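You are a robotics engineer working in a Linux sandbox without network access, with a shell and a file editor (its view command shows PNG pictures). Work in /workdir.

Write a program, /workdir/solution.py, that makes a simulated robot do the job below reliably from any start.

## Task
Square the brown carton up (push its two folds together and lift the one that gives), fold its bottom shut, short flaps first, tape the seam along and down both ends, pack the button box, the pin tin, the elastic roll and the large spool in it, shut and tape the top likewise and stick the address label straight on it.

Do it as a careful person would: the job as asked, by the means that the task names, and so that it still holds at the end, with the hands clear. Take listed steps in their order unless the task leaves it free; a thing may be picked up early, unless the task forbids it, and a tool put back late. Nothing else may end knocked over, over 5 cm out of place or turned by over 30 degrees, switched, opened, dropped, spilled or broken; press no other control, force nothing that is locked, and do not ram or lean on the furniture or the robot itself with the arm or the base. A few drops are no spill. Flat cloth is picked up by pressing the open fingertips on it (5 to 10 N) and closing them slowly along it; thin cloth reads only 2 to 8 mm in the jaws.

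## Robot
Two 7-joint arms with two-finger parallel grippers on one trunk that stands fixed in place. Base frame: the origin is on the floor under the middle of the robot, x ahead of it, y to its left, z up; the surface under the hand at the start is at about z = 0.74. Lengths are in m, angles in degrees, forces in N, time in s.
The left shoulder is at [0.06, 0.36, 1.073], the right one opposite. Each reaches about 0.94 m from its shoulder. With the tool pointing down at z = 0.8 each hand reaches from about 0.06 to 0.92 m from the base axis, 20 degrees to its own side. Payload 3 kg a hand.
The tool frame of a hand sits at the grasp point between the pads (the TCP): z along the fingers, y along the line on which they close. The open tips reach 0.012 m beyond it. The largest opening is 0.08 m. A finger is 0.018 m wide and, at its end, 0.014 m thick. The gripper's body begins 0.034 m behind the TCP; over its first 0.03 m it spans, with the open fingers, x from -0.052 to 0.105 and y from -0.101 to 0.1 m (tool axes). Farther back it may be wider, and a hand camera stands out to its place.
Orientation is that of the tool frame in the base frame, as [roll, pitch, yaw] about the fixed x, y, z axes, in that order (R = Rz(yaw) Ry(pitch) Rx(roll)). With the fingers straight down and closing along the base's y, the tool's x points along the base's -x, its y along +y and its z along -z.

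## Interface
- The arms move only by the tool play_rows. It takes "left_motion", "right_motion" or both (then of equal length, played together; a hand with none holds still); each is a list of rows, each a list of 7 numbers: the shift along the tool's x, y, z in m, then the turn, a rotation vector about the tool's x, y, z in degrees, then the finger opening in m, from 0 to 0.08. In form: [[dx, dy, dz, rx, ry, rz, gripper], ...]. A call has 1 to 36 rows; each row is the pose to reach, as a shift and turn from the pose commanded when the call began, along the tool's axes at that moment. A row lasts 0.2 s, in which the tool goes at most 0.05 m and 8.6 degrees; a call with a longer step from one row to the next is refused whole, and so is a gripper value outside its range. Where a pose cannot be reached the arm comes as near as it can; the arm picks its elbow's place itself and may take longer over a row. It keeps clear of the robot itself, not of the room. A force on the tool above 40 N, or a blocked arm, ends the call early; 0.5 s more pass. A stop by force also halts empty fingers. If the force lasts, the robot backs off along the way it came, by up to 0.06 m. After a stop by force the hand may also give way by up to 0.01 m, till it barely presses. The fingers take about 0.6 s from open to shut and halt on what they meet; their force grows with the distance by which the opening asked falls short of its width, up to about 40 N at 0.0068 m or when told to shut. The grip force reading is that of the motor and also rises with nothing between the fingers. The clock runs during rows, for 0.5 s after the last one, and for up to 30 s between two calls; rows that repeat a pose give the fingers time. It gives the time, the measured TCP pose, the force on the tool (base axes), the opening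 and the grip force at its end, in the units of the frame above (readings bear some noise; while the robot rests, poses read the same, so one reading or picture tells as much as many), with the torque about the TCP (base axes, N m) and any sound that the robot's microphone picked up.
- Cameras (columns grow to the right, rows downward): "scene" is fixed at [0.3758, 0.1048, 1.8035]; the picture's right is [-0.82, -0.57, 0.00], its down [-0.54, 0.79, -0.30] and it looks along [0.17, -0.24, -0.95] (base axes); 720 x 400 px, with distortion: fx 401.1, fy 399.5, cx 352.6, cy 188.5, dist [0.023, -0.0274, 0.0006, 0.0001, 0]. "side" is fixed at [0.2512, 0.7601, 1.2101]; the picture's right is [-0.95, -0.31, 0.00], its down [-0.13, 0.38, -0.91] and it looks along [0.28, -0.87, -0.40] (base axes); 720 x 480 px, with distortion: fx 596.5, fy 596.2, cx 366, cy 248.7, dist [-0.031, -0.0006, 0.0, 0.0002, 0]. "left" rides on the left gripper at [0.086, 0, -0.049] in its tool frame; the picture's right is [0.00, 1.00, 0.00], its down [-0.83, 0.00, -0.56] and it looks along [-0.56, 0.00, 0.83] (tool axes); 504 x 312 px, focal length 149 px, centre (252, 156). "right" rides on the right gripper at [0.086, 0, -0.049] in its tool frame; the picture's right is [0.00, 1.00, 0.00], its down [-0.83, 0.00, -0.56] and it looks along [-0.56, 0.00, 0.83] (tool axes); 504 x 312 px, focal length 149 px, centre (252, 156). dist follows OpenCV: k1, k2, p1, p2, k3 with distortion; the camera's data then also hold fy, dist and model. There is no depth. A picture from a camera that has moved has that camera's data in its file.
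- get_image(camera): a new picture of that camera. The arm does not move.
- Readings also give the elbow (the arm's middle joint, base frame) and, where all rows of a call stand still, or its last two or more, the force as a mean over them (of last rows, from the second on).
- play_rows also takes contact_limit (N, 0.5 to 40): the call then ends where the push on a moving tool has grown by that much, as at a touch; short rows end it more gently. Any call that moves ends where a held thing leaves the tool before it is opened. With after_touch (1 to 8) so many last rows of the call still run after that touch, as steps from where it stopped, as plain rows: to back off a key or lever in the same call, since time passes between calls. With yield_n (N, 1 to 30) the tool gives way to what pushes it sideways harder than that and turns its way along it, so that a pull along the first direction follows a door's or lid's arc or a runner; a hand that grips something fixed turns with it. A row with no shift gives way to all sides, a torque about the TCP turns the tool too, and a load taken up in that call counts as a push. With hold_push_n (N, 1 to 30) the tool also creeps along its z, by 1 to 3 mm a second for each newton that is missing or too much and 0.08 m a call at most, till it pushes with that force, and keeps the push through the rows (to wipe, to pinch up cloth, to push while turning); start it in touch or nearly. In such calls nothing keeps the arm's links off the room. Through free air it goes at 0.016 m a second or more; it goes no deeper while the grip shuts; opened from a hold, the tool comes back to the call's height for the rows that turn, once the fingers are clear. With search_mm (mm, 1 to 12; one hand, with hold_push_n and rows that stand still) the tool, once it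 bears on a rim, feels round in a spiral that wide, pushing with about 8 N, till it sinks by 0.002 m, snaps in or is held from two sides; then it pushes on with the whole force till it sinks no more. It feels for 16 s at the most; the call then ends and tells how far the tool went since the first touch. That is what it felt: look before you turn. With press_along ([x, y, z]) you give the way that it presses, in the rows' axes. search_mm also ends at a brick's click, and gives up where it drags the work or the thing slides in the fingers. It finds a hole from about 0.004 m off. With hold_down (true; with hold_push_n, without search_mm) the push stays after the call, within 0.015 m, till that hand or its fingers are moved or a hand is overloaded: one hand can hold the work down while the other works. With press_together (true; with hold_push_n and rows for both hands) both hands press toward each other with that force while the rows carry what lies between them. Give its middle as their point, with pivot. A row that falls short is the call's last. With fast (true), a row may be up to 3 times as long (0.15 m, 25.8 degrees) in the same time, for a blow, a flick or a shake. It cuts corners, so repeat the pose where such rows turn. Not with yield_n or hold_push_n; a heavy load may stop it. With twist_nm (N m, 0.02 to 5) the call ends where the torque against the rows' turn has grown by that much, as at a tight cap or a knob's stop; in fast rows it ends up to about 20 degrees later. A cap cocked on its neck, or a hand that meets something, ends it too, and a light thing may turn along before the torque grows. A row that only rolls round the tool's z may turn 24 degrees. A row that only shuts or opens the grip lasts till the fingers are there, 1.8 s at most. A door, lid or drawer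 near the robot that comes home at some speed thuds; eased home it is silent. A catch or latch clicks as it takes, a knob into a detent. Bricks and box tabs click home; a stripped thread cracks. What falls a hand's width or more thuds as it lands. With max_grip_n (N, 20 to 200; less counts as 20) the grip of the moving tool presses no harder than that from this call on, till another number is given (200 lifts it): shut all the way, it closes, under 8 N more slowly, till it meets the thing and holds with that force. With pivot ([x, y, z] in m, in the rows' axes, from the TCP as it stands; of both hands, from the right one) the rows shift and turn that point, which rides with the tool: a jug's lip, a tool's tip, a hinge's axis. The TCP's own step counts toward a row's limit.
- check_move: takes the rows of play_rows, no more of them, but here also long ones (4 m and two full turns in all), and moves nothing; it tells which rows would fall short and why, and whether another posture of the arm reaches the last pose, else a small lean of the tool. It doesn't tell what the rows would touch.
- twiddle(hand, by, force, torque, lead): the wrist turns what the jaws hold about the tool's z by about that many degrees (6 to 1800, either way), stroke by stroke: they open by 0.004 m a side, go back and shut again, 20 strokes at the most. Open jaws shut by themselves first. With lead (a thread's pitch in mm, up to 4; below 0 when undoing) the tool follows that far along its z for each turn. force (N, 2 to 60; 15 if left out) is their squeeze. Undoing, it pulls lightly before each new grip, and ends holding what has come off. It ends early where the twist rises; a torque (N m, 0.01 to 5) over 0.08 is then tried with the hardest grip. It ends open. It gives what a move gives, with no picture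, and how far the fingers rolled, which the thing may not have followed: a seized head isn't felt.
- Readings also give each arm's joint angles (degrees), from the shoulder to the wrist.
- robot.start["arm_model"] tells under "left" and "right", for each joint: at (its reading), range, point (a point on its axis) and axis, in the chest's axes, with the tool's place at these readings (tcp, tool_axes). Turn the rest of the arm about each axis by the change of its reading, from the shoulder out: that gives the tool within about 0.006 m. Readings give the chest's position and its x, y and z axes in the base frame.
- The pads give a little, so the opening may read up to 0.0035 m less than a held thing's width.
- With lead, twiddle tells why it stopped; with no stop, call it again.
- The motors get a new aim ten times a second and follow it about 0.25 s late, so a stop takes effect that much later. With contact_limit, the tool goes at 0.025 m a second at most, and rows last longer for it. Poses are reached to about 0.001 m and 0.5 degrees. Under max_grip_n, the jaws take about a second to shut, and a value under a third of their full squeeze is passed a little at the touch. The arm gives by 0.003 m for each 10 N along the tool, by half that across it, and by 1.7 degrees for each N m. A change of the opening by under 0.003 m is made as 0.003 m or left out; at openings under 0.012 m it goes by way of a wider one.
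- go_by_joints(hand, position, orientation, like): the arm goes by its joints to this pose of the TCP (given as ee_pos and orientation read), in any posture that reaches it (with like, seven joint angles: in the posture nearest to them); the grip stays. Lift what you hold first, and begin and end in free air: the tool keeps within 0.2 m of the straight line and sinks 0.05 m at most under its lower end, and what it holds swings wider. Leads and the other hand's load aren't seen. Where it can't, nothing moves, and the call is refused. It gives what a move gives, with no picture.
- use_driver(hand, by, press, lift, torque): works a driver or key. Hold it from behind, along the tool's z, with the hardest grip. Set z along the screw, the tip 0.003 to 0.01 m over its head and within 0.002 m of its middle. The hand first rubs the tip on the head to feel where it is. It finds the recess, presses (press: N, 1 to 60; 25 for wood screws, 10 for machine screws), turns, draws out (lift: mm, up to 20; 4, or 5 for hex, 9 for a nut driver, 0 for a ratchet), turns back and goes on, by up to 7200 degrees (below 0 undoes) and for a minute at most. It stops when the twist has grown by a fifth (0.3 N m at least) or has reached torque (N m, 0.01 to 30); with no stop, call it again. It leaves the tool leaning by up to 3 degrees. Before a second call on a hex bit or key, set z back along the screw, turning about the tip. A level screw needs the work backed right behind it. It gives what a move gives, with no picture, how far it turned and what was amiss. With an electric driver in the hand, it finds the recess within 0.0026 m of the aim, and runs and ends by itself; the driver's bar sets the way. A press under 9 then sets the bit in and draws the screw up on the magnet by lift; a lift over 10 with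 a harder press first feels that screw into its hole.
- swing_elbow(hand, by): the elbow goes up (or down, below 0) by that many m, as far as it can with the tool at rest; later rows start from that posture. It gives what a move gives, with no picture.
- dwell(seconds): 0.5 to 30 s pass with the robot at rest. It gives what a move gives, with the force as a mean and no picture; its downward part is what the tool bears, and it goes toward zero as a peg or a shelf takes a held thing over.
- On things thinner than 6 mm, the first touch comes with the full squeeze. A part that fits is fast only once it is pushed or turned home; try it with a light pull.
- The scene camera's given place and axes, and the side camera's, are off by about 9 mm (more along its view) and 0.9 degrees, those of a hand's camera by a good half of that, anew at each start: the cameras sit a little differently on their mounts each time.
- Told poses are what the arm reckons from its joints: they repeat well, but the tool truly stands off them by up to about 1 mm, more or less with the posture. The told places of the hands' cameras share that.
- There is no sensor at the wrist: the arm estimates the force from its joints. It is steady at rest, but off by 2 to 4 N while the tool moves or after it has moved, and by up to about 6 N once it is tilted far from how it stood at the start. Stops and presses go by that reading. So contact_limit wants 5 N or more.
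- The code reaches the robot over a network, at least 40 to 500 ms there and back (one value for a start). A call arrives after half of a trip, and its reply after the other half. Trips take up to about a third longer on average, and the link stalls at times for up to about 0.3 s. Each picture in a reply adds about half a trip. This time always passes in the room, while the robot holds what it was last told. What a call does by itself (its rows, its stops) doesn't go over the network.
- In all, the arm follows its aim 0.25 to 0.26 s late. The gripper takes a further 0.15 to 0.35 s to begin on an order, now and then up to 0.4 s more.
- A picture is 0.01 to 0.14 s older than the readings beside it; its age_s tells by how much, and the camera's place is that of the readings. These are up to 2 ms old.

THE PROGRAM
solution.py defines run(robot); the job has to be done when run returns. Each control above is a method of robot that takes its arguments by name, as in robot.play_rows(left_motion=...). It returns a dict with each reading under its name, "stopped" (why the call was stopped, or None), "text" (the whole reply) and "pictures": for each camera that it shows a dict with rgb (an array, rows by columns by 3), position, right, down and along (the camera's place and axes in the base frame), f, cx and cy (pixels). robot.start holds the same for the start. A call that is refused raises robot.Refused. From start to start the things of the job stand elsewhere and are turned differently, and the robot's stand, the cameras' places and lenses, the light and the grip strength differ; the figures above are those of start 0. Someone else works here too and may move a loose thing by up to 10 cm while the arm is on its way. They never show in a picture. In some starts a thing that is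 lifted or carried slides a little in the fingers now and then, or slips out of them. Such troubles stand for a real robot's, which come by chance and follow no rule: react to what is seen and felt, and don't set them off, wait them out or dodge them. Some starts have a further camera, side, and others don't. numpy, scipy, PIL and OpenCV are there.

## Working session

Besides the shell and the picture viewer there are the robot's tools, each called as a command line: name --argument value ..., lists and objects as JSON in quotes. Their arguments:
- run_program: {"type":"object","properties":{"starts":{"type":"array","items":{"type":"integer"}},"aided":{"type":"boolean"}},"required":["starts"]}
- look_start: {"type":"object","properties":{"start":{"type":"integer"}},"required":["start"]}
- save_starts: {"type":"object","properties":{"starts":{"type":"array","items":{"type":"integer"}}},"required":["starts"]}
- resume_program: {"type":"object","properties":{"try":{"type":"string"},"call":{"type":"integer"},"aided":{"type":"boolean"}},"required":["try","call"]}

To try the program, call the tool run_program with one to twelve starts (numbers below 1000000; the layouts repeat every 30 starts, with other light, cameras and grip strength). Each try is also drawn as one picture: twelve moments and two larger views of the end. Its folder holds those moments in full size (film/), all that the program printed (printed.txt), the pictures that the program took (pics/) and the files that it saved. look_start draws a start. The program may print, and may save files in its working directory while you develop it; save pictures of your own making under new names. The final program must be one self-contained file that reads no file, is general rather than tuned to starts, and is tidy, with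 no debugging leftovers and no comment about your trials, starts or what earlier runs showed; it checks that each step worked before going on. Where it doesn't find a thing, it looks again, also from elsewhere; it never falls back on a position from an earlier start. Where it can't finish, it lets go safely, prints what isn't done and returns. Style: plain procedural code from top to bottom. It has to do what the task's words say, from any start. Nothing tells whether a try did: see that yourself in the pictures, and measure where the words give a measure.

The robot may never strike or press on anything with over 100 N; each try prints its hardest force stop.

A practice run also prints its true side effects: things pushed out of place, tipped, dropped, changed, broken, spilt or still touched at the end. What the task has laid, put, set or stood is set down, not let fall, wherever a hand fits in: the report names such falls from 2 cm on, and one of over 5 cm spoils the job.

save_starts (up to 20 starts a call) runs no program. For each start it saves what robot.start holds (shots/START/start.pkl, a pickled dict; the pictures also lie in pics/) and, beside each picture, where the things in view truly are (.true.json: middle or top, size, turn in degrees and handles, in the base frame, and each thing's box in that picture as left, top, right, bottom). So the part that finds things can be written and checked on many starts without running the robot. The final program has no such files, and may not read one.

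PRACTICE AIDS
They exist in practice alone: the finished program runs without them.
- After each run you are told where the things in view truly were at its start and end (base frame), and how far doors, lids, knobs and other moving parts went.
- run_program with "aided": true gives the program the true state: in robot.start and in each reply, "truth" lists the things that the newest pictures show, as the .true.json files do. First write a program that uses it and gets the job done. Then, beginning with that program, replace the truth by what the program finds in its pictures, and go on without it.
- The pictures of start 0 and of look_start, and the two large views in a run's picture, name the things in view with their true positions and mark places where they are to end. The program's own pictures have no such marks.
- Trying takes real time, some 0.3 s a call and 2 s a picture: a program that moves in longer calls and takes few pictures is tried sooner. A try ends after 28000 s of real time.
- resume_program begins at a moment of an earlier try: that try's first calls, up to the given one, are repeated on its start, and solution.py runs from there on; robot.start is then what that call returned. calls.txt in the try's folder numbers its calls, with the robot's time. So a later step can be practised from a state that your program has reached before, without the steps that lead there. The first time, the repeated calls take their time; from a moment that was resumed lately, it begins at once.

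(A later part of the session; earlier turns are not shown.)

```bash
cd /workdir; ls; wc -l src/*.py w/*.py; ls runs | tail -20
```

```text
old
pics
runs
shots
solution.py
src
start0
w
   248 src/10_base.py
   275 src/20_vision.py
   121 src/30_things.py
   187 src/40_finding.py
   211 src/50_carton.py
    92 src/60_tape.py
   130 src/70_pack.py
    64 src/80_label.py
   153 src/90_run.py
    28 w/aid.py
     7 w/data.py
    58 w/dev.py
    64 w/dry.py
    49 w/full.py
    19 w/head.py
    45 w/ik.py
     9 w/lay.py
    14 w/layouts.py
   165 w/lib.py
    18 w/mont.py
     8 w/sub.py
    34 w/t1.py
     4 w/t2.py
    18 w/t3.py
    42 w/vis.py
  2063 total
081_start0
081_start1
081_start16
081_start2
081_start20
081_start28
081_start6
081_start7
082_start28
082_start6
083_start28
083_start6
084_start0
084_start1
084_start16
084_start20
084_start21
084_start28
084_start6
084_start7
```

```bash
cd /workdir; cat src/10_base.py src/20_vision.py
```

```text
"""Set up a flat carton, tape its bottom, pack four notions in it, tape its top and label it."""
import re

import cv2
import numpy as np
from scipy.optimize import least_squares
from scipy.spatial.transform import Rotation

X, Y, Z = np.eye(3)
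HANDS = ("left", "right")
SIDE = {"left": 1, "right": -1}

TABLE = 0.74
TIP = 0.012                      # the fingertips reach this far beyond the TCP
HALF_LONG, HALF_SHORT = 0.102, 0.072   # from the carton's middle to the mid-planes of its walls
WALL, FLAP, CARD = 0.101, 0.07, 0.0035
UPRIGHT, BOTTOM_UP = 0.105, 0.172      # the height of the long flaps' hinges, either way up
HOME = (0, 5, 0, 125, 0, 50, 0)          # joint angles with the elbow up and the tool down
ASIDE = np.array([0.42, 0.45, 1.1])      # where the left hand leaves the whole table to the right one

# The robot, its last reply, the poses and openings last commanded, and what has been found so far.
S = {}


class Trouble(Exception):
    """A step did not work."""


class Lost(Trouble):
    """What a hand held has left its fingers."""


# ---------------------------------------------------------------- geometry

def vec(*values):
    return np.array(values, float)


def unit(v):
    return np.asarray(v, float) / np.linalg.norm(v)


def rot(axis, degrees):
    return Rotation.from_rotvec(unit(axis) * np.radians(degrees)).as_matrix()


def heading(yaw):
    return vec(np.cos(np.radians(yaw)), np.sin(np.radians(yaw)), 0)


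def wrap(angle, period=360):
    return (angle + period / 2) % period - period / 2


def at(p, z):
    return vec(p[0], p[1], z)


def frame(z, x):
    z = unit(z)
    x = unit(x - z * (x @ z))
    return np.c_[x, np.cross(z, x), z]


def aim(yaw, slope):
    """The tool pointing towards yaw, slope degrees below the horizon, its camera on top."""
    return rot(Z, yaw) @ rot(Y, slope) @ frame(X, Z)


def down(yaw=0):
    """The tool pointing straight down, its camera looking towards yaw."""
    return rot(Z, yaw) @ frame(-Z, -X)


def angle_between(A, B):
    return np.degrees(Rotation.from_matrix(A.T @ B).magnitude())


def yaw_of(direction):
    return np.degrees(np.arctan2(direction[1], direction[0]))


def wrist_turn(hand, A, B):
    """The turn about the upright from A to B that stays within the wrist's range; 0 unless both point down."""
    if max(A[2, 2], B[2, 2]) > -0.8:
        return 0.0
    middle = -65 * SIDE[hand]
    return wrap(yaw_of(-B[:, 0]) - middle) - wrap(yaw_of(-A[:, 0]) - middle)


def blend(hand, a, b, share):
    spin = wrist_turn(hand, a[1], b[1])
    rest = Rotation.from_matrix(a[1].T @ rot(Z, -spin) @ b[1]).as_rotvec()
    return a[0] + (b[0] - a[0]) * share, rot(Z, spin * share) @ a[1] @ Rotation.from_rotvec(rest * share).as_matrix()


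def fingertips(R, opening):
    """The outer corners of the two fingertips, from the TCP."""
    return np.array([[x, y * (opening / 2 + 0.014), TIP] for x in (0.009, -0.009) for y in (1, -1)]) @ R.T


def lowest_point(R, opening):
    corners = fingertips(R, opening)
    return corners[corners[:, 2] < corners[:, 2].min() + 1e-4].mean(0)


# ---------------------------------------------------------------- moving

def measured(hand):
    reply = S["reply"]
    return (np.array(reply[hand + "_ee_pos"]),
            Rotation.from_euler("xyz", reply[hand + "_orientation"], degrees=True).as_matrix())


def force(hand):
    return np.array(S["reply"][hand + "_force"])


def width(hand):
    return S["reply"][hand + "_width"]


def place_of(hand):
    return S["pose"][hand][0]


def turn_of(hand):
    return S["pose"][hand][1]


def take_reply(reply):
    S["reply"] = reply
    S["heard"] += " ".join(line for line in reply["text"].split("\n") if line.startswith("heard"))


def plan_rows(paths, step, turn):
    """Cuts the hands' lists of waypoints (position, orientation[, opening]) into rows of equal number."""
    now = {hand: S["pose"][hand] for hand in paths}
    opening = dict(S["opening"])
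    rows = {hand: [] for hand in paths}
    for i in range(max(len(path) for path in paths.values())):
        goal, count = {}, 1
        for hand, path in paths.items():
            p, R, *grip = path[min(i, len(path) - 1)]
            goal[hand] = (now[hand][0] if p is None else p, now[hand][1] if R is None else R)
            opening[hand] = grip[0] if grip else opening[hand]
            A, B = now[hand][1], goal[hand][1]
            spin = wrist_turn(hand, A, B)
            count = max(count, np.linalg.norm(goal[hand][0] - now[hand][0]) / step,
                        (abs(spin) + angle_between(rot(Z, spin) @ A, B)) / turn)
        count = int(np.ceil(count - 1e-6))
        for hand in paths:
            rows[hand] += [blend(hand, now[hand], goal[hand], k / count) + (opening[hand],)
                           for k in range(1, count + 1)]
        now = goal
    return rows


def move(left=None, right=None, step=0.045, turn=8.0, hold=0, may_stop=False, **options):
    """Takes the hands through their waypoints together. Tells whether it was stopped, where it may be."""
    paths = {hand: path if isinstance(path, list) else [path]
             for hand, path in zip(HANDS, (left, right)) if path is not None}
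    rows = {hand: r + r[-1:] * hold for hand, r in plan_rows(paths, step, turn).items()}
    total, first = len(next(iter(rows.values()))), 0
    while first < total:
        end = first + 1
        while end < min(total, first + 36) and all(angle_between(turn_of(h), rows[h][end][1]) < 170 for h in rows):
            end += 1
        motions = {}
        for hand in rows:
            p0, R0 = S["pose"][hand]
            motions[hand + "_motion"] = [
                np.r_[R0.T @ (p - p0), np.degrees(Rotation.from_matrix(R0.T @ R).as_rotvec()), grip].tolist()
                for p, R, grip in rows[hand][first:end]]
        take_reply(S["robot"].play_rows(**motions, **options))
        stopped = S["reply"]["stopped"]
        short = dict(re.findall(r"(left|right) hand out of reach.*?row (\d+)", S["reply"]["text"]))
        end = min([end] + [first + int(row) for row in short.values()])
        for hand in rows:
            p, R, S["opening"][hand] = rows[hand][end - 1]
            if hand in short and not stopped and np.linalg.norm(measured(hand)[0] - p) > 0.012:
                stopped = "a pose is out of reach"
            S["pose"][hand] = measured(hand) if stopped or hand in short else (p, R)
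        if stopped and not may_stop:
            raise (Lost if "left the tool" in stopped else Trouble)(stopped)
        if stopped:
            return True
        first = end
    return False


def go(hand, p=None, R=None, opening=None, **options):
    return move(**{hand: (p, R) if opening is None else (p, R, opening)}, **options)


def shift(hand, by, **options):
    return go(hand, place_of(hand) + by, **options)


def both(poses, **options):
    """Moves through a list of {hand: waypoint}."""
    return move(**{hand: [pose[hand] for pose in poses] for hand in HANDS}, **options)


def touch(hand, by, limit=6, step=0.003):
    """Moves until something is felt."""
    if not shift(hand, by, step=step, contact_limit=limit, may_stop=True):
        raise Trouble(f"the {hand} hand felt nothing where it should have")


def reach(hand, p, R, posture=HOME):
    """Goes through free air by the joints, so that the arm ends near a known posture."""
    orientation = Rotation.from_matrix(R).as_euler("xyz", degrees=True)
    try:
        take_reply(S["robot"].go_by_joints(hand=hand, position=p.tolist(), orientation=orientation.tolist(),
                                           like=list(posture)))
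    except S["robot"].Refused:
        go(hand, p, R)
    else:
        S["pose"][hand] = measured(hand)
        if S["reply"]["stopped"]:
            raise (Lost if "left the tool" in S["reply"]["stopped"] else Trouble)(S["reply"]["stopped"])


def within_reach(hand, p):
    """Whether the hand, pointing down, gets to a place over the table."""
    return np.hypot(p[0] - 0.06, p[1] - 0.36 * SIDE[hand]) < 0.79


def put_back(hand):
    """Sets what the hand holds down where it was picked up."""
    p, R = S["picked"][hand]
    move(**{hand: [(p + 0.1 * Z, R), (p + 0.012 * Z, R)]}, step=0.02)
    go(hand, p, R, step=0.003, hold=2)
    del S["picked"][hand]
    go(hand, opening=min(width(hand) + 0.028, 0.08), hold=4, max_grip_n=200)
    go(hand, p + 0.1 * Z, R, step=0.02)


def wait(seconds):
    take_reply(S["robot"].dwell(seconds=seconds))


def begin(robot):
    S.update(robot=robot, reply=robot.start, heard="", taped=set(), wood={}, picked={}, lifted=False)
    S["mount"] = {hand: np.zeros(6) for hand in HANDS}
    S["pose"] = {hand: measured(hand) for hand in HANDS}
    S["opening"] = {hand: 0.08 for hand in HANDS}
# ---------------------------------------------------------------- seeing

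# A view holds maps of how much each pixel looks like an edge of some direction or like some colour.
# A model is an array with a row for each point: its place, the way of its edge, its map and its weight.
EDGE_MAPS = 12
MOUNT, MOUNT_AXES = vec(0.086, 0, -0.049), frame(vec(-0.562, 0, 0.827), Y)
COLOURS = ("card", "wood", "red", "orange", "blue", "yellow", "white", "dark")


def camera(view):
    """The true place and axes of the camera that took the view."""
    error = S["mount"][view["hand"]]
    return view["origin"] + view["axes"] @ error[:3], view["axes"] @ Rotation.from_rotvec(error[3:]).as_matrix()


def project(view, points):
    origin, axes = camera(view)
    q = (points - origin) @ axes
    pixels = view["centre"] + view["focal"] * q[..., :2] / np.maximum(q[..., 2:], 1e-3)
    return pixels.clip(-999, 1999).astype(np.float32)


def sample(image, pixels, outside=0.0):
    flat = pixels.reshape(-1, pixels.shape[-2], 2)
    values = cv2.remap(image, flat, None, cv2.INTER_LINEAR, borderValue=(outside,) * 3)
    return values.reshape(pixels.shape[:-1] + image.shape[2:])


def corners(xs, ys, zs):
    return np.array([[x, y, z] for x in xs for y in ys for z in zs], float)


def free_pixels(view):
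    """1 where the hand's own fingers and body do not hide the room."""
    p, R = view["tool"]
    half = view["opening"] / 2
    parts = [corners((-0.03, 0.03), (-0.1, 0.1), (-0.033, -0.06))]
    for side in (1, -1):
        parts.append(np.r_[corners((-0.012, 0.012), (side * (half - 0.002), side * (half + 0.017)), (0.015, -0.01)),
                           corners((-0.014, 0.014), (side * half, side * (half + 0.031)), (-0.035,))])
    free = np.ones(view["rgb"].shape[:2], np.float32)
    for part in parts:
        cv2.fillConvexPoly(free, cv2.convexHull(project(view, p + part @ R.T).astype(np.int32)), 0)
    return free


def tones(rgb):
    """Brightness, redness and yellowness, as logarithms."""
    red, green, blue = np.moveaxis(np.log(rgb + 4), -1, 0)
    return np.stack([green, red - green, green - blue], -1)


def edge_maps(rgb):
    level = cv2.GaussianBlur(rgb, (0, 0), 4) + 12
    slopes = [cv2.Sobel(rgb, -1, i, 1 - i, scale=1 / 8) / level for i in (1, 0)]
    slopes = [s @ np.float32([[0.3, 2, 0], [0.4, -2, 1.5], [0.3, 0, -1.5]]) for s in slopes]
    angles = np.arange(EDGE_MAPS) * np.pi / EDGE_MAPS
    across = np.array([np.linalg.norm(slopes[1] * np.cos(a) - slopes[0] * np.sin(a), axis=2) for a in angles])
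    strength = np.maximum(across - 0.7 * np.roll(across, EDGE_MAPS // 2, 0) - 0.005, 0)
    return strength / (strength + 0.06)


def colour_maps(tone):
    """From -1 to 1 for each of COLOURS; tone is taken relative to the table's."""
    light, red, yellow = np.moveaxis(tone, -1, 0)
    warm = red + yellow
    card = np.minimum.reduce([(warm - 0.1) / 0.1, (0.45 - red) / 0.1, (0.55 - yellow) / 0.1, (light + 1.7) / 0.3])
    wood = np.minimum.reduce([(0.09 - warm) / 0.05, (warm + 0.17) / 0.05, (0.08 - abs(red)) / 0.03, (light + 0.9) / 0.2])
    maps = [card, wood,
            np.minimum((red - 0.68) / 0.15, (0.35 - yellow) / 0.15),
            np.minimum.reduce([(yellow - 0.45) / 0.15, (red - 0.16) / 0.08, (0.75 - red) / 0.1]),
            np.minimum((-0.62 - warm) / 0.15, (light + 1.3) / 0.3),
            np.minimum.reduce([(yellow - 0.35) / 0.15, (0.2 - red) / 0.08, (light + 0.8) / 0.2]),
            np.minimum.reduce([(-0.15 - warm) / 0.07, (warm + 0.55) / 0.1, (light + 0.15) / 0.2]),
            (-0.75 - light) / 0.3]
    return np.clip(maps, -1, 1)


def table_tone(view, tone):
    """The table's tone. Its hue is learnt from a hand's first picture, its brightness taken from each."""
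    if view["hand"] not in S["wood"]:
        pixels = project(view, corners(np.linspace(0.5, 0.72, 40), np.linspace(-0.7, 0.4, 110), (TABLE,)))
        seen = sample(tone, pixels)[sample(view["free"], pixels) > 0.99]
        seen = seen[seen[:, 1] + seen[:, 2] > np.percentile(seen[:, 1] + seen[:, 2], 20)]
        S["wood"][view["hand"]] = np.median(seen[seen[:, 0] >= np.percentile(seen[:, 0], 65)], 0)
    wood = S["wood"][view["hand"]]
    alike = tone[(abs(tone - wood) < (0.5, 0.035, 0.05)).all(-1) & (view["free"] > 0), 0]
    return vec(np.percentile(alike, 80) if len(alike) > 3000 else wood[0], *wood[1:]) - vec(0.05, 0, 0)


def make_view(hand, picture, opening):
    rgb = cv2.GaussianBlur(picture["rgb"].astype(np.float32), (0, 0), 0.6)
    origin, axes = np.array(picture["position"]), np.array([picture[k] for k in ("right", "down", "along")]).T
    view = {"hand": hand, "rgb": rgb, "opening": opening, "origin": origin, "axes": axes,
            "tool": (origin - axes @ MOUNT_AXES.T @ MOUNT, axes @ MOUNT_AXES.T),
            "focal": picture["f"], "centre": vec(picture["cx"], picture["cy"])}
    view["free"] = free_pixels(view)
    tone = tones(cv2.GaussianBlur(rgb, (0, 0), 0.8))
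    view["tone"] = (tone - table_tone(view, tone)).astype(np.float32)
    view["maps"] = np.concatenate([edge_maps(rgb), colour_maps(view["tone"])]).astype(np.float32)
    return view


def look(hand):
    picture = S["robot"].get_image(camera=hand)["pictures"][hand]
    return make_view(hand, picture, width(hand))


def edges(*points, closed=False, spacing=0.005):
    """The part of a model that expects an edge along a line through these points."""
    points = np.array(points + points[:1] * closed, float)
    rows = []
        count = max(1, round(np.linalg.norm(b - a) / spacing))
        rows += [np.r_[a + (b - a) * (k + 0.5) / count, unit(b - a), -1, 1] for k in range(count)]
    return np.array(rows)


def patch(points, colour, weight=1.0):
    """The part of a model that expects a colour at these points, or any other if the weight is below 0."""
    return np.array([np.r_[p, X, EDGE_MAPS + COLOURS.index(colour), weight / len(points)] for p in points])


def rectangle(half_x, half_y, z):
    return corners((half_x, -half_x), (half_y, -half_y), (z,))[[0, 1, 3, 2]]


def circle(radius, z, count=24):
    return np.array([at(radius * heading(360 * k / count), z) for k in range(count)])


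def placed(points, pose):
    """Points over the table in a thing's own axes, in the base frame; pose is x, y and yaw."""
    return points @ rot(Z, pose[2]).T + at(pose, TABLE)


def hidden(points, origin, faces):
    """Which points lie behind one of the rectangular faces, seen from origin."""
    covered = np.zeros(len(points), bool)
    rays = points - origin
    for face in faces:
        a, b = face[1] - face[0], face[3] - face[0]
        normal = unit(np.cross(a, b))
        share = (face[0] - origin) @ normal / (rays @ normal + 1e-12)
        hit = origin + share[:, None] * rays - face[0]
        covered |= ((share > 0) & ((1 - share) * abs(rays @ normal) > 0.001)
                    & (0 < hit @ a) & (hit @ a < a @ a) & (0 < hit @ b) & (hit @ b < b @ b))
    return covered


def in_sight(view, model, pose, faces):
    """The model's rows that its own faces do not hide, with places and ways in the base frame."""
    rows = np.c_[placed(model[:, :3], pose), model[:, 3:6] @ rot(Z, pose[2]).T, model[:, 6:]]
    keep = ~hidden(rows[:, :3], camera(view)[0], [placed(face, pose) for face in faces])
    return rows[keep], keep


def on_maps(view, rows, pixels):
    """What the rows' maps show at these pixels, and how far each pixel is in sight."""
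    du, dv = (project(view, rows[:, :3] + 0.002 * rows[:, 3:6]) - project(view, rows[:, :3])).T
    layer = np.where(rows[:, 6] < 0, np.round(np.arctan2(dv, du) / np.pi * EDGE_MAPS) % EDGE_MAPS, rows[:, 6])
    height, breadth = view["free"].shape
    seen = sample(view["free"], pixels)
    stacked = pixels + np.c_[0 * layer, layer * height].astype(np.float32)
    return sample(view["maps"].reshape(-1, breadth), stacked) * seen, seen


def scores(views, thing, pose, shifts=np.zeros((1, 3))):
    """How well a thing, a model with its faces, fits the views at each of the shifts from a pose."""
    total, weight = 0, 0.05 * (1 + len(views)) * abs(thing[0][:, 7]).sum()
    for view in views:
        rows, _ = in_sight(view, thing[0], pose, thing[1])
        if len(rows):
            values, seen = on_maps(view, rows, project(view, rows[:, :3] + shifts[:, None]))
            total, weight = total + values @ rows[:, 7], weight + seen @ abs(rows[:, 7])
    return total / weight + np.zeros(len(shifts))


def search(views, thing, pose, spans, step, turn):
    """The pose that fits best within spans (in x, y and yaw) of the given one, and its score."""
    xs, ys, turns = (size * np.arange(-round(span / size), round(span / size) + 1)
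                     for span, size in zip(spans, (step, step, turn)))
    shifts = corners(xs, ys, (0,))
    table = np.array([scores(views, thing, pose + t * Z, shifts) for t in turns])
    i, j = np.unravel_index(table.argmax(), table.shape)
    return pose + shifts[j] + turns[i] * Z, table[i, j]


def nearest_edges(view, rows, span):
    """For each row the pixel of the best edge within span pixels of it, that edge's normal and its strength."""
    pixels = project(view, rows[:, :3])
    du, dv = (project(view, rows[:, :3] + 0.002 * rows[:, 3:6]) - pixels).T
    normals = np.c_[-dv, du] / (np.hypot(du, dv)[:, None] + 1e-6)
    offsets = np.arange(-span - 1.5, span + 1.6, 0.25, dtype=np.float32)[:, None]
    values, seen = on_maps(view, rows, pixels + offsets[..., None] * normals)
    best = (values * np.exp(-0.3 * (offsets / span) ** 2) * (abs(offsets) <= span)).argmax(0)
    peak = values[best, np.arange(len(rows))]
    share = np.maximum(values - 0.8 * peak, 0) * (abs(offsets - offsets[best, 0]) <= 1.5) + 1e-9
    offset = (share * offsets).sum(0) / share.sum(0)
    return pixels + offset[:, None] * normals, normals, np.clip(3 * peak - 0.6, 0, 1) * (seen.min(0) > 0.99)


def refine(views, things, poses, pad_views=()):
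    """Fits the things' poses to the edges by least squares, and the mounts of the cameras that took pad_views."""
    hands = [view["hand"] for view in pad_views]
    units = np.r_[[0.005, 0.005, 0.005, 0.005, 0.005, 0.005] * len(hands), [0.02, 0.02, 20] * len(things)]
    values = np.r_[[v for hand in hands for v in S["mount"][hand]], np.ravel(poses)] / units
    prior = np.r_[np.zeros(6 * len(hands)), values[6 * len(hands):]]

    def apply(values):
        S["mount"].update(zip(hands, (values * units)[:6 * len(hands)].reshape(-1, 6)))
        return (values * units)[6 * len(hands):].reshape(-1, 3)

    def residuals(values):
        now = apply(values)
        return np.concatenate([values - prior] + [
            ((project(view, points if i is None else placed(points, now[i])) - pixels) * normals).sum(1) * strength
            for view, i, points, pixels, normals, strength in pairs])

    for span in (3, 2, 1.5):
        pairs = []
        for view in pad_views:
            rows = pad_rows(view)
            rows = rows[rows[:, 6] < 0]
            pairs.append((view, None, rows[:, :3], *nearest_edges(unmasked(view), rows, span)))
        for i, ((model, faces), pose) in enumerate(zip(things, apply(values))):
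            model = model[model[:, 6] < 0]
            for view in views:
                rows, keep = in_sight(view, model, pose, faces)
                if len(rows):
                    pairs.append((view, i, model[keep, :3], *nearest_edges(view, rows, span)))
        values = least_squares(residuals, values, loss="soft_l1", f_scale=0.4, diff_step=None, max_nfev=12,
                               jac=lambda v: np.array([(residuals(v + d) - residuals(v - d)) / 0.04
                                                       for d in 0.02 * np.eye(len(v))]).T).x
    return apply(values)


def fit(views, thing, pose, span, turn):
    """Moves a thing to where it fits best near the given pose. Returns that pose and its score."""
    size = abs(thing[0][:, :2]).max()
    for step in (span / 8, span / 24):
        pose, _ = search(views, thing, pose, (span, span, turn), step, np.degrees(step / size))
        span, turn = 1.5 * step, min(turn, np.degrees(1.5 * step / size))
    pose = refine(views, [thing], [pose])[0]
    return pose, scores(views, thing, pose)[0]


def pad_rows(view):
    """The model of the dark finger pads, in the base frame."""
    parts = []
    for side in (1, -1):
        inner, outer, finger = side * (view["opening"] / 2 + vec(0.0015, 0.0087, 0.0137))
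        parts += [edges((0.0088, inner, 0.0076), (0.0088, outer, 0.0076), (0.0088, outer, -0.0065),
                        (-0.0088, outer, -0.0065), (-0.0088, inner, -0.0065), spacing=0.002),
                  edges((0.0088, finger, 0.0076), (0.0088, finger, -0.0025), spacing=0.002),
                  patch(corners((0.007,), np.linspace(inner, outer, 5)[1:-1], (0.005, 0, -0.005)), "dark", 5)]
    model, (p, R) = np.vstack(parts), view["tool"]
    return np.c_[p + model[:, :3] @ R.T, model[:, 3:6] @ R.T, model[:, 6:]]


def unmasked(view):
    return dict(view, free=np.ones_like(view["free"]))


def find_pads(views):
    """Finds roughly how a hand's camera truly sits, from where its pictures show the finger pads."""
    shifts = corners(*[np.arange(-0.018, 0.0181, 0.0012)] * 3)
    total = 0
    for view in views:
        rows = pad_rows(view)
        pixels = project(view, rows[:, :3] - (shifts @ view["axes"].T)[:, None])
        total += on_maps(unmasked(view), rows, pixels)[0] @ rows[:, 7]
    S["mount"][views[0]["hand"]][:3] += shifts[total.argmax()]
    for view in views:
        view["free"] = free_pixels(view)
```

```bash
cd /workdir; cat src/30_things.py src/40_finding.py
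```

```text
# ---------------------------------------------------------------- what the things look like

BOARD, LABEL_HEIGHT = 0.008, 0.075           # over the table
LABEL_LONG, LABEL_SHORT = 0.114, 0.076
HUB = vec(0.035, 0.008, 0)                   # of the gun's roll, from the gun's middle, the roller lying ahead


def grid(half_x, half_y, z, count=4):
    return corners(np.linspace(-half_x, half_x, count), np.linspace(-half_y, half_y, count), (z,))


def rim(half_x, half_y, z, count=5):
    return np.array([p for p in grid(half_x, half_y, z, count) if abs(p[0]) == half_x or abs(p[1]) == half_y])


def sides(low, high):
    """The faces between two rectangles that lie one over the other."""
    return [np.array([low[k - 1], low[k], high[k], high[k - 1]]) for k in range(4)]


def on_face(face):
    shares = (0.08, 0.36, 0.64, 0.92)
    return np.array([face[0] + a * (face[1] - face[0]) + b * (face[3] - face[0]) for a in shares for b in shares])


def slab(half_x, half_y, z, colour, margin):
    return np.vstack([edges(*rectangle(half_x, half_y, z), closed=True, spacing=(half_x + half_y) / 14),
                      patch(grid(half_x - margin, half_y - margin, z), colour, 30),
                      patch(rim(half_x + margin, half_y + margin, z), colour, -30)])


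def block(half_x, half_y, foot, top, colour):
    low, high = rectangle(half_x, half_y, foot), rectangle(half_x, half_y, top)
    model = np.vstack([edges(*high, closed=True), edges(*low, closed=True),
                       patch(grid(half_x - 0.004, half_y - 0.004, top), colour, 40),
                       patch(rim(half_x + 0.005, half_y + 0.005, top), colour, -20),
                       patch(rim(half_x + 0.005, half_y + 0.005, foot), colour, -20)])
    return model, [high] + sides(low, high)


def reel(radius, top):
    return np.vstack([edges(*circle(radius, top), closed=True), patch(circle(radius - 0.005, top, 12), "white", 15),
                      patch(circle(radius + 0.005, top, 12), "white", -15)]), []


def tape_gun():
    handle, roller = vec(-0.087, -0.0172, 0), vec(0.143, -0.051, 0)
    return np.vstack([edges(*(HUB + circle(0.0355, 0.054)), closed=True),
                      edges(*(handle + rectangle(0.064, 0.0105, 0.037))[[0, 3, 2, 1]], spacing=0.008),
                      patch(HUB + circle(0.028, 0.054, 12), "red", 20),
                      patch(HUB + circle(0.045, 0.054, 12), "orange", 20),
                      patch(handle + grid(0.05, 0.005, 0.037), "red", 20),
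                      patch(roller + circle(0.004, 0.054, 4), "dark", 10)]), []


def label_on_feeder():
    feeder = corners(np.linspace(-0.014, 0.066, 4), (0.049, -0.049), (LABEL_HEIGHT,))
    return np.vstack([slab(LABEL_LONG / 2, LABEL_SHORT / 2, LABEL_HEIGHT, "white", 0.005), patch(feeder, "dark", 20)]), []


def table_edge():
    ys = np.linspace(-0.35, 0.35, 20)
    return np.vstack([edges((0, -0.35, 0), (0, 0.35, 0), spacing=0.01), patch(corners((0.01,), ys, (0,)), "wood", 10),
                      patch(corners((-0.01,), ys, (0,)), "wood", -10)]), []


def flap(height, way, angle):
    """The face of the flap on the side way of a standing carton, turned in by angle."""
    half = vec(HALF_LONG, HALF_SHORT, 0)
    hinge, side = way * half + (height - 0.004 * abs(way[0])) * Z, np.cross(Z, way) * (half - 0.0055)
    out = FLAP * rot(side, -angle) @ Z
    return np.array([hinge - side, hinge + side, hinge + side + out, hinge - side + out])


def carton(height, long, short):
    """The standing carton, its long and short flaps turned in by these angles."""
    half = HALF_LONG + CARD / 2, HALF_SHORT + CARD / 2
    low, high = rectangle(*half, 0), rectangle(*half, height - 0.004)
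    walls = sides(low, high)
    flaps = [flap(height, side * way, angle) for way, angle in ((Y, long), (X, short)) for side in (1, -1)]
    parts = [edges(*low, closed=True), patch(rim(half[0] + 0.008, half[1] + 0.008, 0, 7), "card", -60),
             patch(np.vstack([on_face(wall) for wall in walls]), "card", 80)]
    parts += [edges(a, b) for a, b in zip(low, high)]
    if long == 90:
        top = height + CARD / 2
        parts += [edges(*rectangle(HALF_LONG - 0.0055, HALF_SHORT, top), closed=True),
                  edges((0.02 - HALF_LONG, 0, top), (HALF_LONG - 0.01, 0, top)),
                  patch(grid(HALF_LONG - 0.008, HALF_SHORT - 0.008, top), "card", 40)]
    return np.vstack(parts), walls + flaps


def tube(angle):
    """The opened carton lying on a long wall, its open ends ahead and behind, its short walls raised by angle."""
    length, breadth = WALL / 2 + FLAP, HALF_LONG + CARD / 2
    up = rot(X, -angle) @ -Y * (2 * HALF_SHORT + CARD)
    low = rectangle(length, breadth, 0) - up * Y / 2
    high = low + up
    faces = [high, low[[0, 3, 3, 0]] + np.outer((0, 0, 1, 1), up), low[[1, 2, 2, 1]] + np.outer((0, 0, 1, 1), up)]
    parts = [edges(*low, closed=True), edges(*high, closed=True)] + [edges(a, b) for a, b in zip(low, high)]
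    parts += [patch(np.vstack([on_face(face) for face in faces]), "card", 100),
              patch(rim(length + 0.01, breadth + 0.01, 0, 7) - up * Y / 2, "card", -60)]
    return np.vstack(parts), faces


THINGS = {"flat carton": (slab(WALL / 2 + FLAP, 0.17, 0.008, "card", 0.008), []),
          "tape gun": tape_gun(),
          "label": label_on_feeder(),
          "board": (slab(0.1, 0.085, BOARD, "card", 0.007), []),
          "button box": block(0.035, 0.024, BOARD, BOARD + 0.024, "blue"),
          "pin tin": block(0.03, 0.022, BOARD, BOARD + 0.02, "yellow"),
          "elastic roll": reel(0.027, BOARD + 0.024),
          "large spool": reel(0.02, BOARD + 0.056)}


def find(views, thing, pose, spans):
    """Searches widely by colour alone, then fits the edges. Returns the pose and its score."""
    model, faces = thing
    size = abs(model[:, :2]).max()
    step = 0.004 + size / 20
    pose, _ = search(views, (model[model[:, 6] >= 0], faces), pose, spans, step, np.degrees(step / size))
    return fit(views, thing, pose, 3 * step, min(spans[2], np.degrees(2 * step / size)))
# ---------------------------------------------------------------- finding

ITEMS = ("button box", "pin tin", "elastic roll", "large spool")
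ROUND = ITEMS[2:]
GOOD = 0.35                      # a thing counts as found from this score on

# Where each thing is searched for at first: a pose, and the spans in x, y and yaw around it.
AREAS = {"flat carton": (vec(0.6, -0.2, 15), (0.22, 0.25, 90)), "tape gun": (vec(0.6, -0.5, 0), (0.22, 0.2, 60)),
         "label": (vec(0.7, 0.07, 0), (0.22, 0.22, 60)), "board": (vec(0.55, 0.12, 0), (0.2, 0.24, 90))}


def look_from(left, right):
    move(left=left, right=right)
    return [look(hand) for hand in HANDS]


def overview(x, y):
    """Pictures from both hands, the cameras pointing straight down on either side of a place."""
    return look_from(*[(vec(x, y + 0.2 * side, 1.05), rot(Y, 33) @ down(0), 0.08) for side in (1, -1)])


def spans_of(name, distance, turn):
    return distance, distance, 0 if name in ROUND else turn


def survey():
    """Finds the table's edge and all things, and with them how the hands' cameras truly sit."""
    views = look_from((vec(0.42, 0.15, 1.1), down(0)), (vec(0.42, -0.35, 1.1), down(0)))
    views += overview(0.62, -0.12) + overview(0.52, 0)
    for hand in HANDS:
        find_pads([view for view in views if view["hand"] == hand])
    S["edge"] = search(views, table_edge(), vec(0.4, -0.15, 0), (0.16, 0, 0), 0.002, 1)[0][0]
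    elsewhere = [(0.62, 0.08), (0.58, -0.24)]
    for name, thing in THINGS.items():
        pose, spans = AREAS.get(name) or (S["board"], spans_of(name, 0.13, 90))
        S[name], score = find(views, thing, pose, spans)
        while score < GOOD and elsewhere:
            views += overview(*elsewhere.pop(0))
            S[name], score = find(views, thing, pose, spans)
        if score < GOOD:
            raise Trouble(f"the {name} is not to be seen")
    views += look_from((at(S["board"], 0.98), down(-90)), gun_rest_pose(0.2))
    views += look_from((at(S["board"], 1.0), down(0)), (at(S["flat carton"] - 0.08 * Y, 0.98), down(90)))
    hub = edges(*circle(0.0355, 0.054), closed=True), []
    names = [name for name in THINGS if name != "tape gun"]
    poses = refine(views, [THINGS[name] for name in names] + [hub],
                   [S[name] for name in names] + [at(placed(HUB, S["tape gun"]), 0)], views[:2])
    S.update(zip(names, poses))
    S["carton"] = S["flat carton"]


def plan_places():
    """Chooses where the carton lies, is turned over, packed and taped, between the gun and the things on the left."""
    edge, right = S["edge"], placed(HUB, S["tape gun"])[1] + 0.055
    things = np.r_[placed(rim(0.1, 0.085, 0, 9), S["board"]), placed(rim(0.075, 0.059, 0, 9) + 0.013 * X, S["label"])]

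    def left(x):
        return things[things[:, 0] < x + 0.16, 1].min(initial=0.2)

    def place(x, room_right, room_left, wish=-0.2):
        low, high = right + room_right, left(x) - room_left
        return vec(x, np.clip(wish, low, high) if low <= high else (low + high) / 2, 0)

    S["flat spot"] = place(edge + 0.105, 0.2, 0.215)
    if abs(S["large spool"][0] - S["flat spot"][0]) < 0.055:
        S["flat spot"][1] = min(S["flat spot"][1], S["large spool"][1] - 0.328)
    S["left limit"] = left(edge + 0.105)
    S["spot"] = place(max(edge + 0.115, 0.46), 0.215, 0.205)
    S["pack spot"] = place(max(edge + 0.09, 0.46), 0.15, 0.19, -0.16)
    S["tape spot"] = place(0.58 + 0.45 * (edge - 0.395), 0.13, 0.15)


def rest_pose(hand):
    """Clear of the carton, with the camera turned to it."""
    x, y, _ = S["carton"]
    return vec(np.clip(x - 0.04, 0.42, 0.56), y + SIDE[hand] * 0.34, 1.08), rot(X, -SIDE[hand] * 20) @ down(0)


def rest(*hands):
    hands = [hand for hand in hands if np.linalg.norm(place_of(hand) - rest_pose(hand)[0]) > 0.04
             or angle_between(turn_of(hand), rest_pose(hand)[1]) > 5]
    if hands:
        move(**{hand: [(at(place_of(hand), max(place_of(hand)[2], 1.05)), None), (rest_pose(hand)[0], None, 0.08)]
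                for hand in hands}, may_stop=True)
    for hand in hands:
        reach(hand, *rest_pose(hand))


def spot_carton(views, thing, span=0.024):
    """The carton's pose and score: near where it should be, else anywhere around."""
    near = fit(views, thing, S["carton"], span, 8)
    if near[1] > GOOD + 0.12:
        return near
    far = find(views, thing, S["carton"], (0.14, 0.14, 45))
    return far if far[1] > near[1] + 0.05 else near


def see_carton(thing):
    """Updates the carton's pose from both cameras, the hands standing back. Returns the views."""
    rest(*HANDS)
    views = [look(hand) for hand in HANDS]
    pose, score = spot_carton(views, thing)
    if score < GOOD:
        views = look_from(*[(place_of(hand) + vec(-0.08, -0.08 * SIDE[hand], 0.05), None) for hand in HANDS])
        pose, score = spot_carton(views, thing)
    if score < GOOD:
        raise Trouble("the carton does not look as it should")
    S["carton"] = pose
    return views


def see_tube():
    """Updates the pose of the carton that lies on a long wall, and returns how far its short walls have risen."""
    rest(*HANDS)
    views = [look(hand) for hand in HANDS]
    for angles in ((85,), (0, 16, 28, 42, 60)):
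        (pose, score), angle = max(((spot_carton(views, tube(a)), a) for a in angles), key=lambda found: found[0][1])
        if score > GOOD:
            S["carton"] = pose
            return angle
    raise Trouble("the carton does not look as it should")


def flap_angles(views, height, long, short, pair):
    """How far the long (pair is Y) or short (X) flaps are turned in, judged by their free edges."""
    faces, found = carton(height, long, short)[1], []
    for way in (pair, -pair):
        others = [face for face in faces if not np.allclose(face[0], flap(height, way, 0)[0])]
        angles = np.arange(-110, 120, 2)
        fits = [scores(views, (edges(*face[[1, 2, 3, 0]]), others + [face]), S["carton"])[0]
                for face in (flap(height, way, angle) for angle in angles)]
        found.append(angles[np.argmax(fits)])
    return np.array(found)


def relative(points, pose):
    """The inverse of placed."""
    return (points - at(pose, TABLE)) @ rot(Z, pose[2])


def sunk(name):
    """How far an item stands below the board's top, which it may have left."""
    off_board = (abs(relative(at(S[name], 0), S["board"])[:2]) > (0.1, 0.085)).any()
    return BOARD * (name in ITEMS and off_board)


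def as_it_lies(name):
    model, faces = THINGS[name]
    return np.c_[model[:, :3] - sunk(name) * Z, model[:, 3:]], [face - sunk(name) * Z for face in faces]


def look_around(hand, name):
    """Searches for a thing that is not where it was, from high over several places."""
    middle, views = at(vec(S["edge"] + 0.2, S[name][1]), S[name][2]), []
    go(hand, at(place_of(hand), max(place_of(hand)[2], 1.0)), opening=0.08, may_stop=True)
    for back, aside in ((0.1, 0), (0.03, 0.14), (0.06, -0.12)):
        go(hand, vec(middle[0] - back, middle[1] + aside * SIDE[hand], 1.06), rot(Y, 18) @ down(0), may_stop=True)
        views.append(look(hand))
        if len(views) > 1:
            pose, score = find(views, THINGS[name], middle, spans_of(name, 0.3, 180))
            if score > GOOD + 0.08:
                S[name] = at(pose, wrap(pose[2]))
                return
    raise Trouble(f"the {name} is not to be seen")


def still_there(eye, name):
    """Looks at a thing again and updates its pose. Tells whether it lies about where it did."""
    before = S[name]
    pose, score = fit([look(eye)], as_it_lies(name), before, 0.016, spans_of(name, 0, 9)[2])
    if score < GOOD:
        return False
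    S[name] = at(pose, before[2]) if name in ROUND else pose
    return np.hypot(*(S[name] - before)[:2]) < 0.012 and abs(S[name][2] - before[2]) < 7


def close_in(hand, name, viewpoint, rises, eye=None):
    """Comes down on a thing, looking at each of the rises, and starts anew wherever it is not as expected."""
    for _ in range(4):
        reach(hand, *viewpoint(rises[0]))
        for rise in rises:
            if go(hand, *viewpoint(rise), 0.08, step=0.03, may_stop=True) or not still_there(eye or hand, name):
                break
        else:
            return
        look_around(hand, name)
    raise Trouble(f"the {name} does not stay where it is seen")
```

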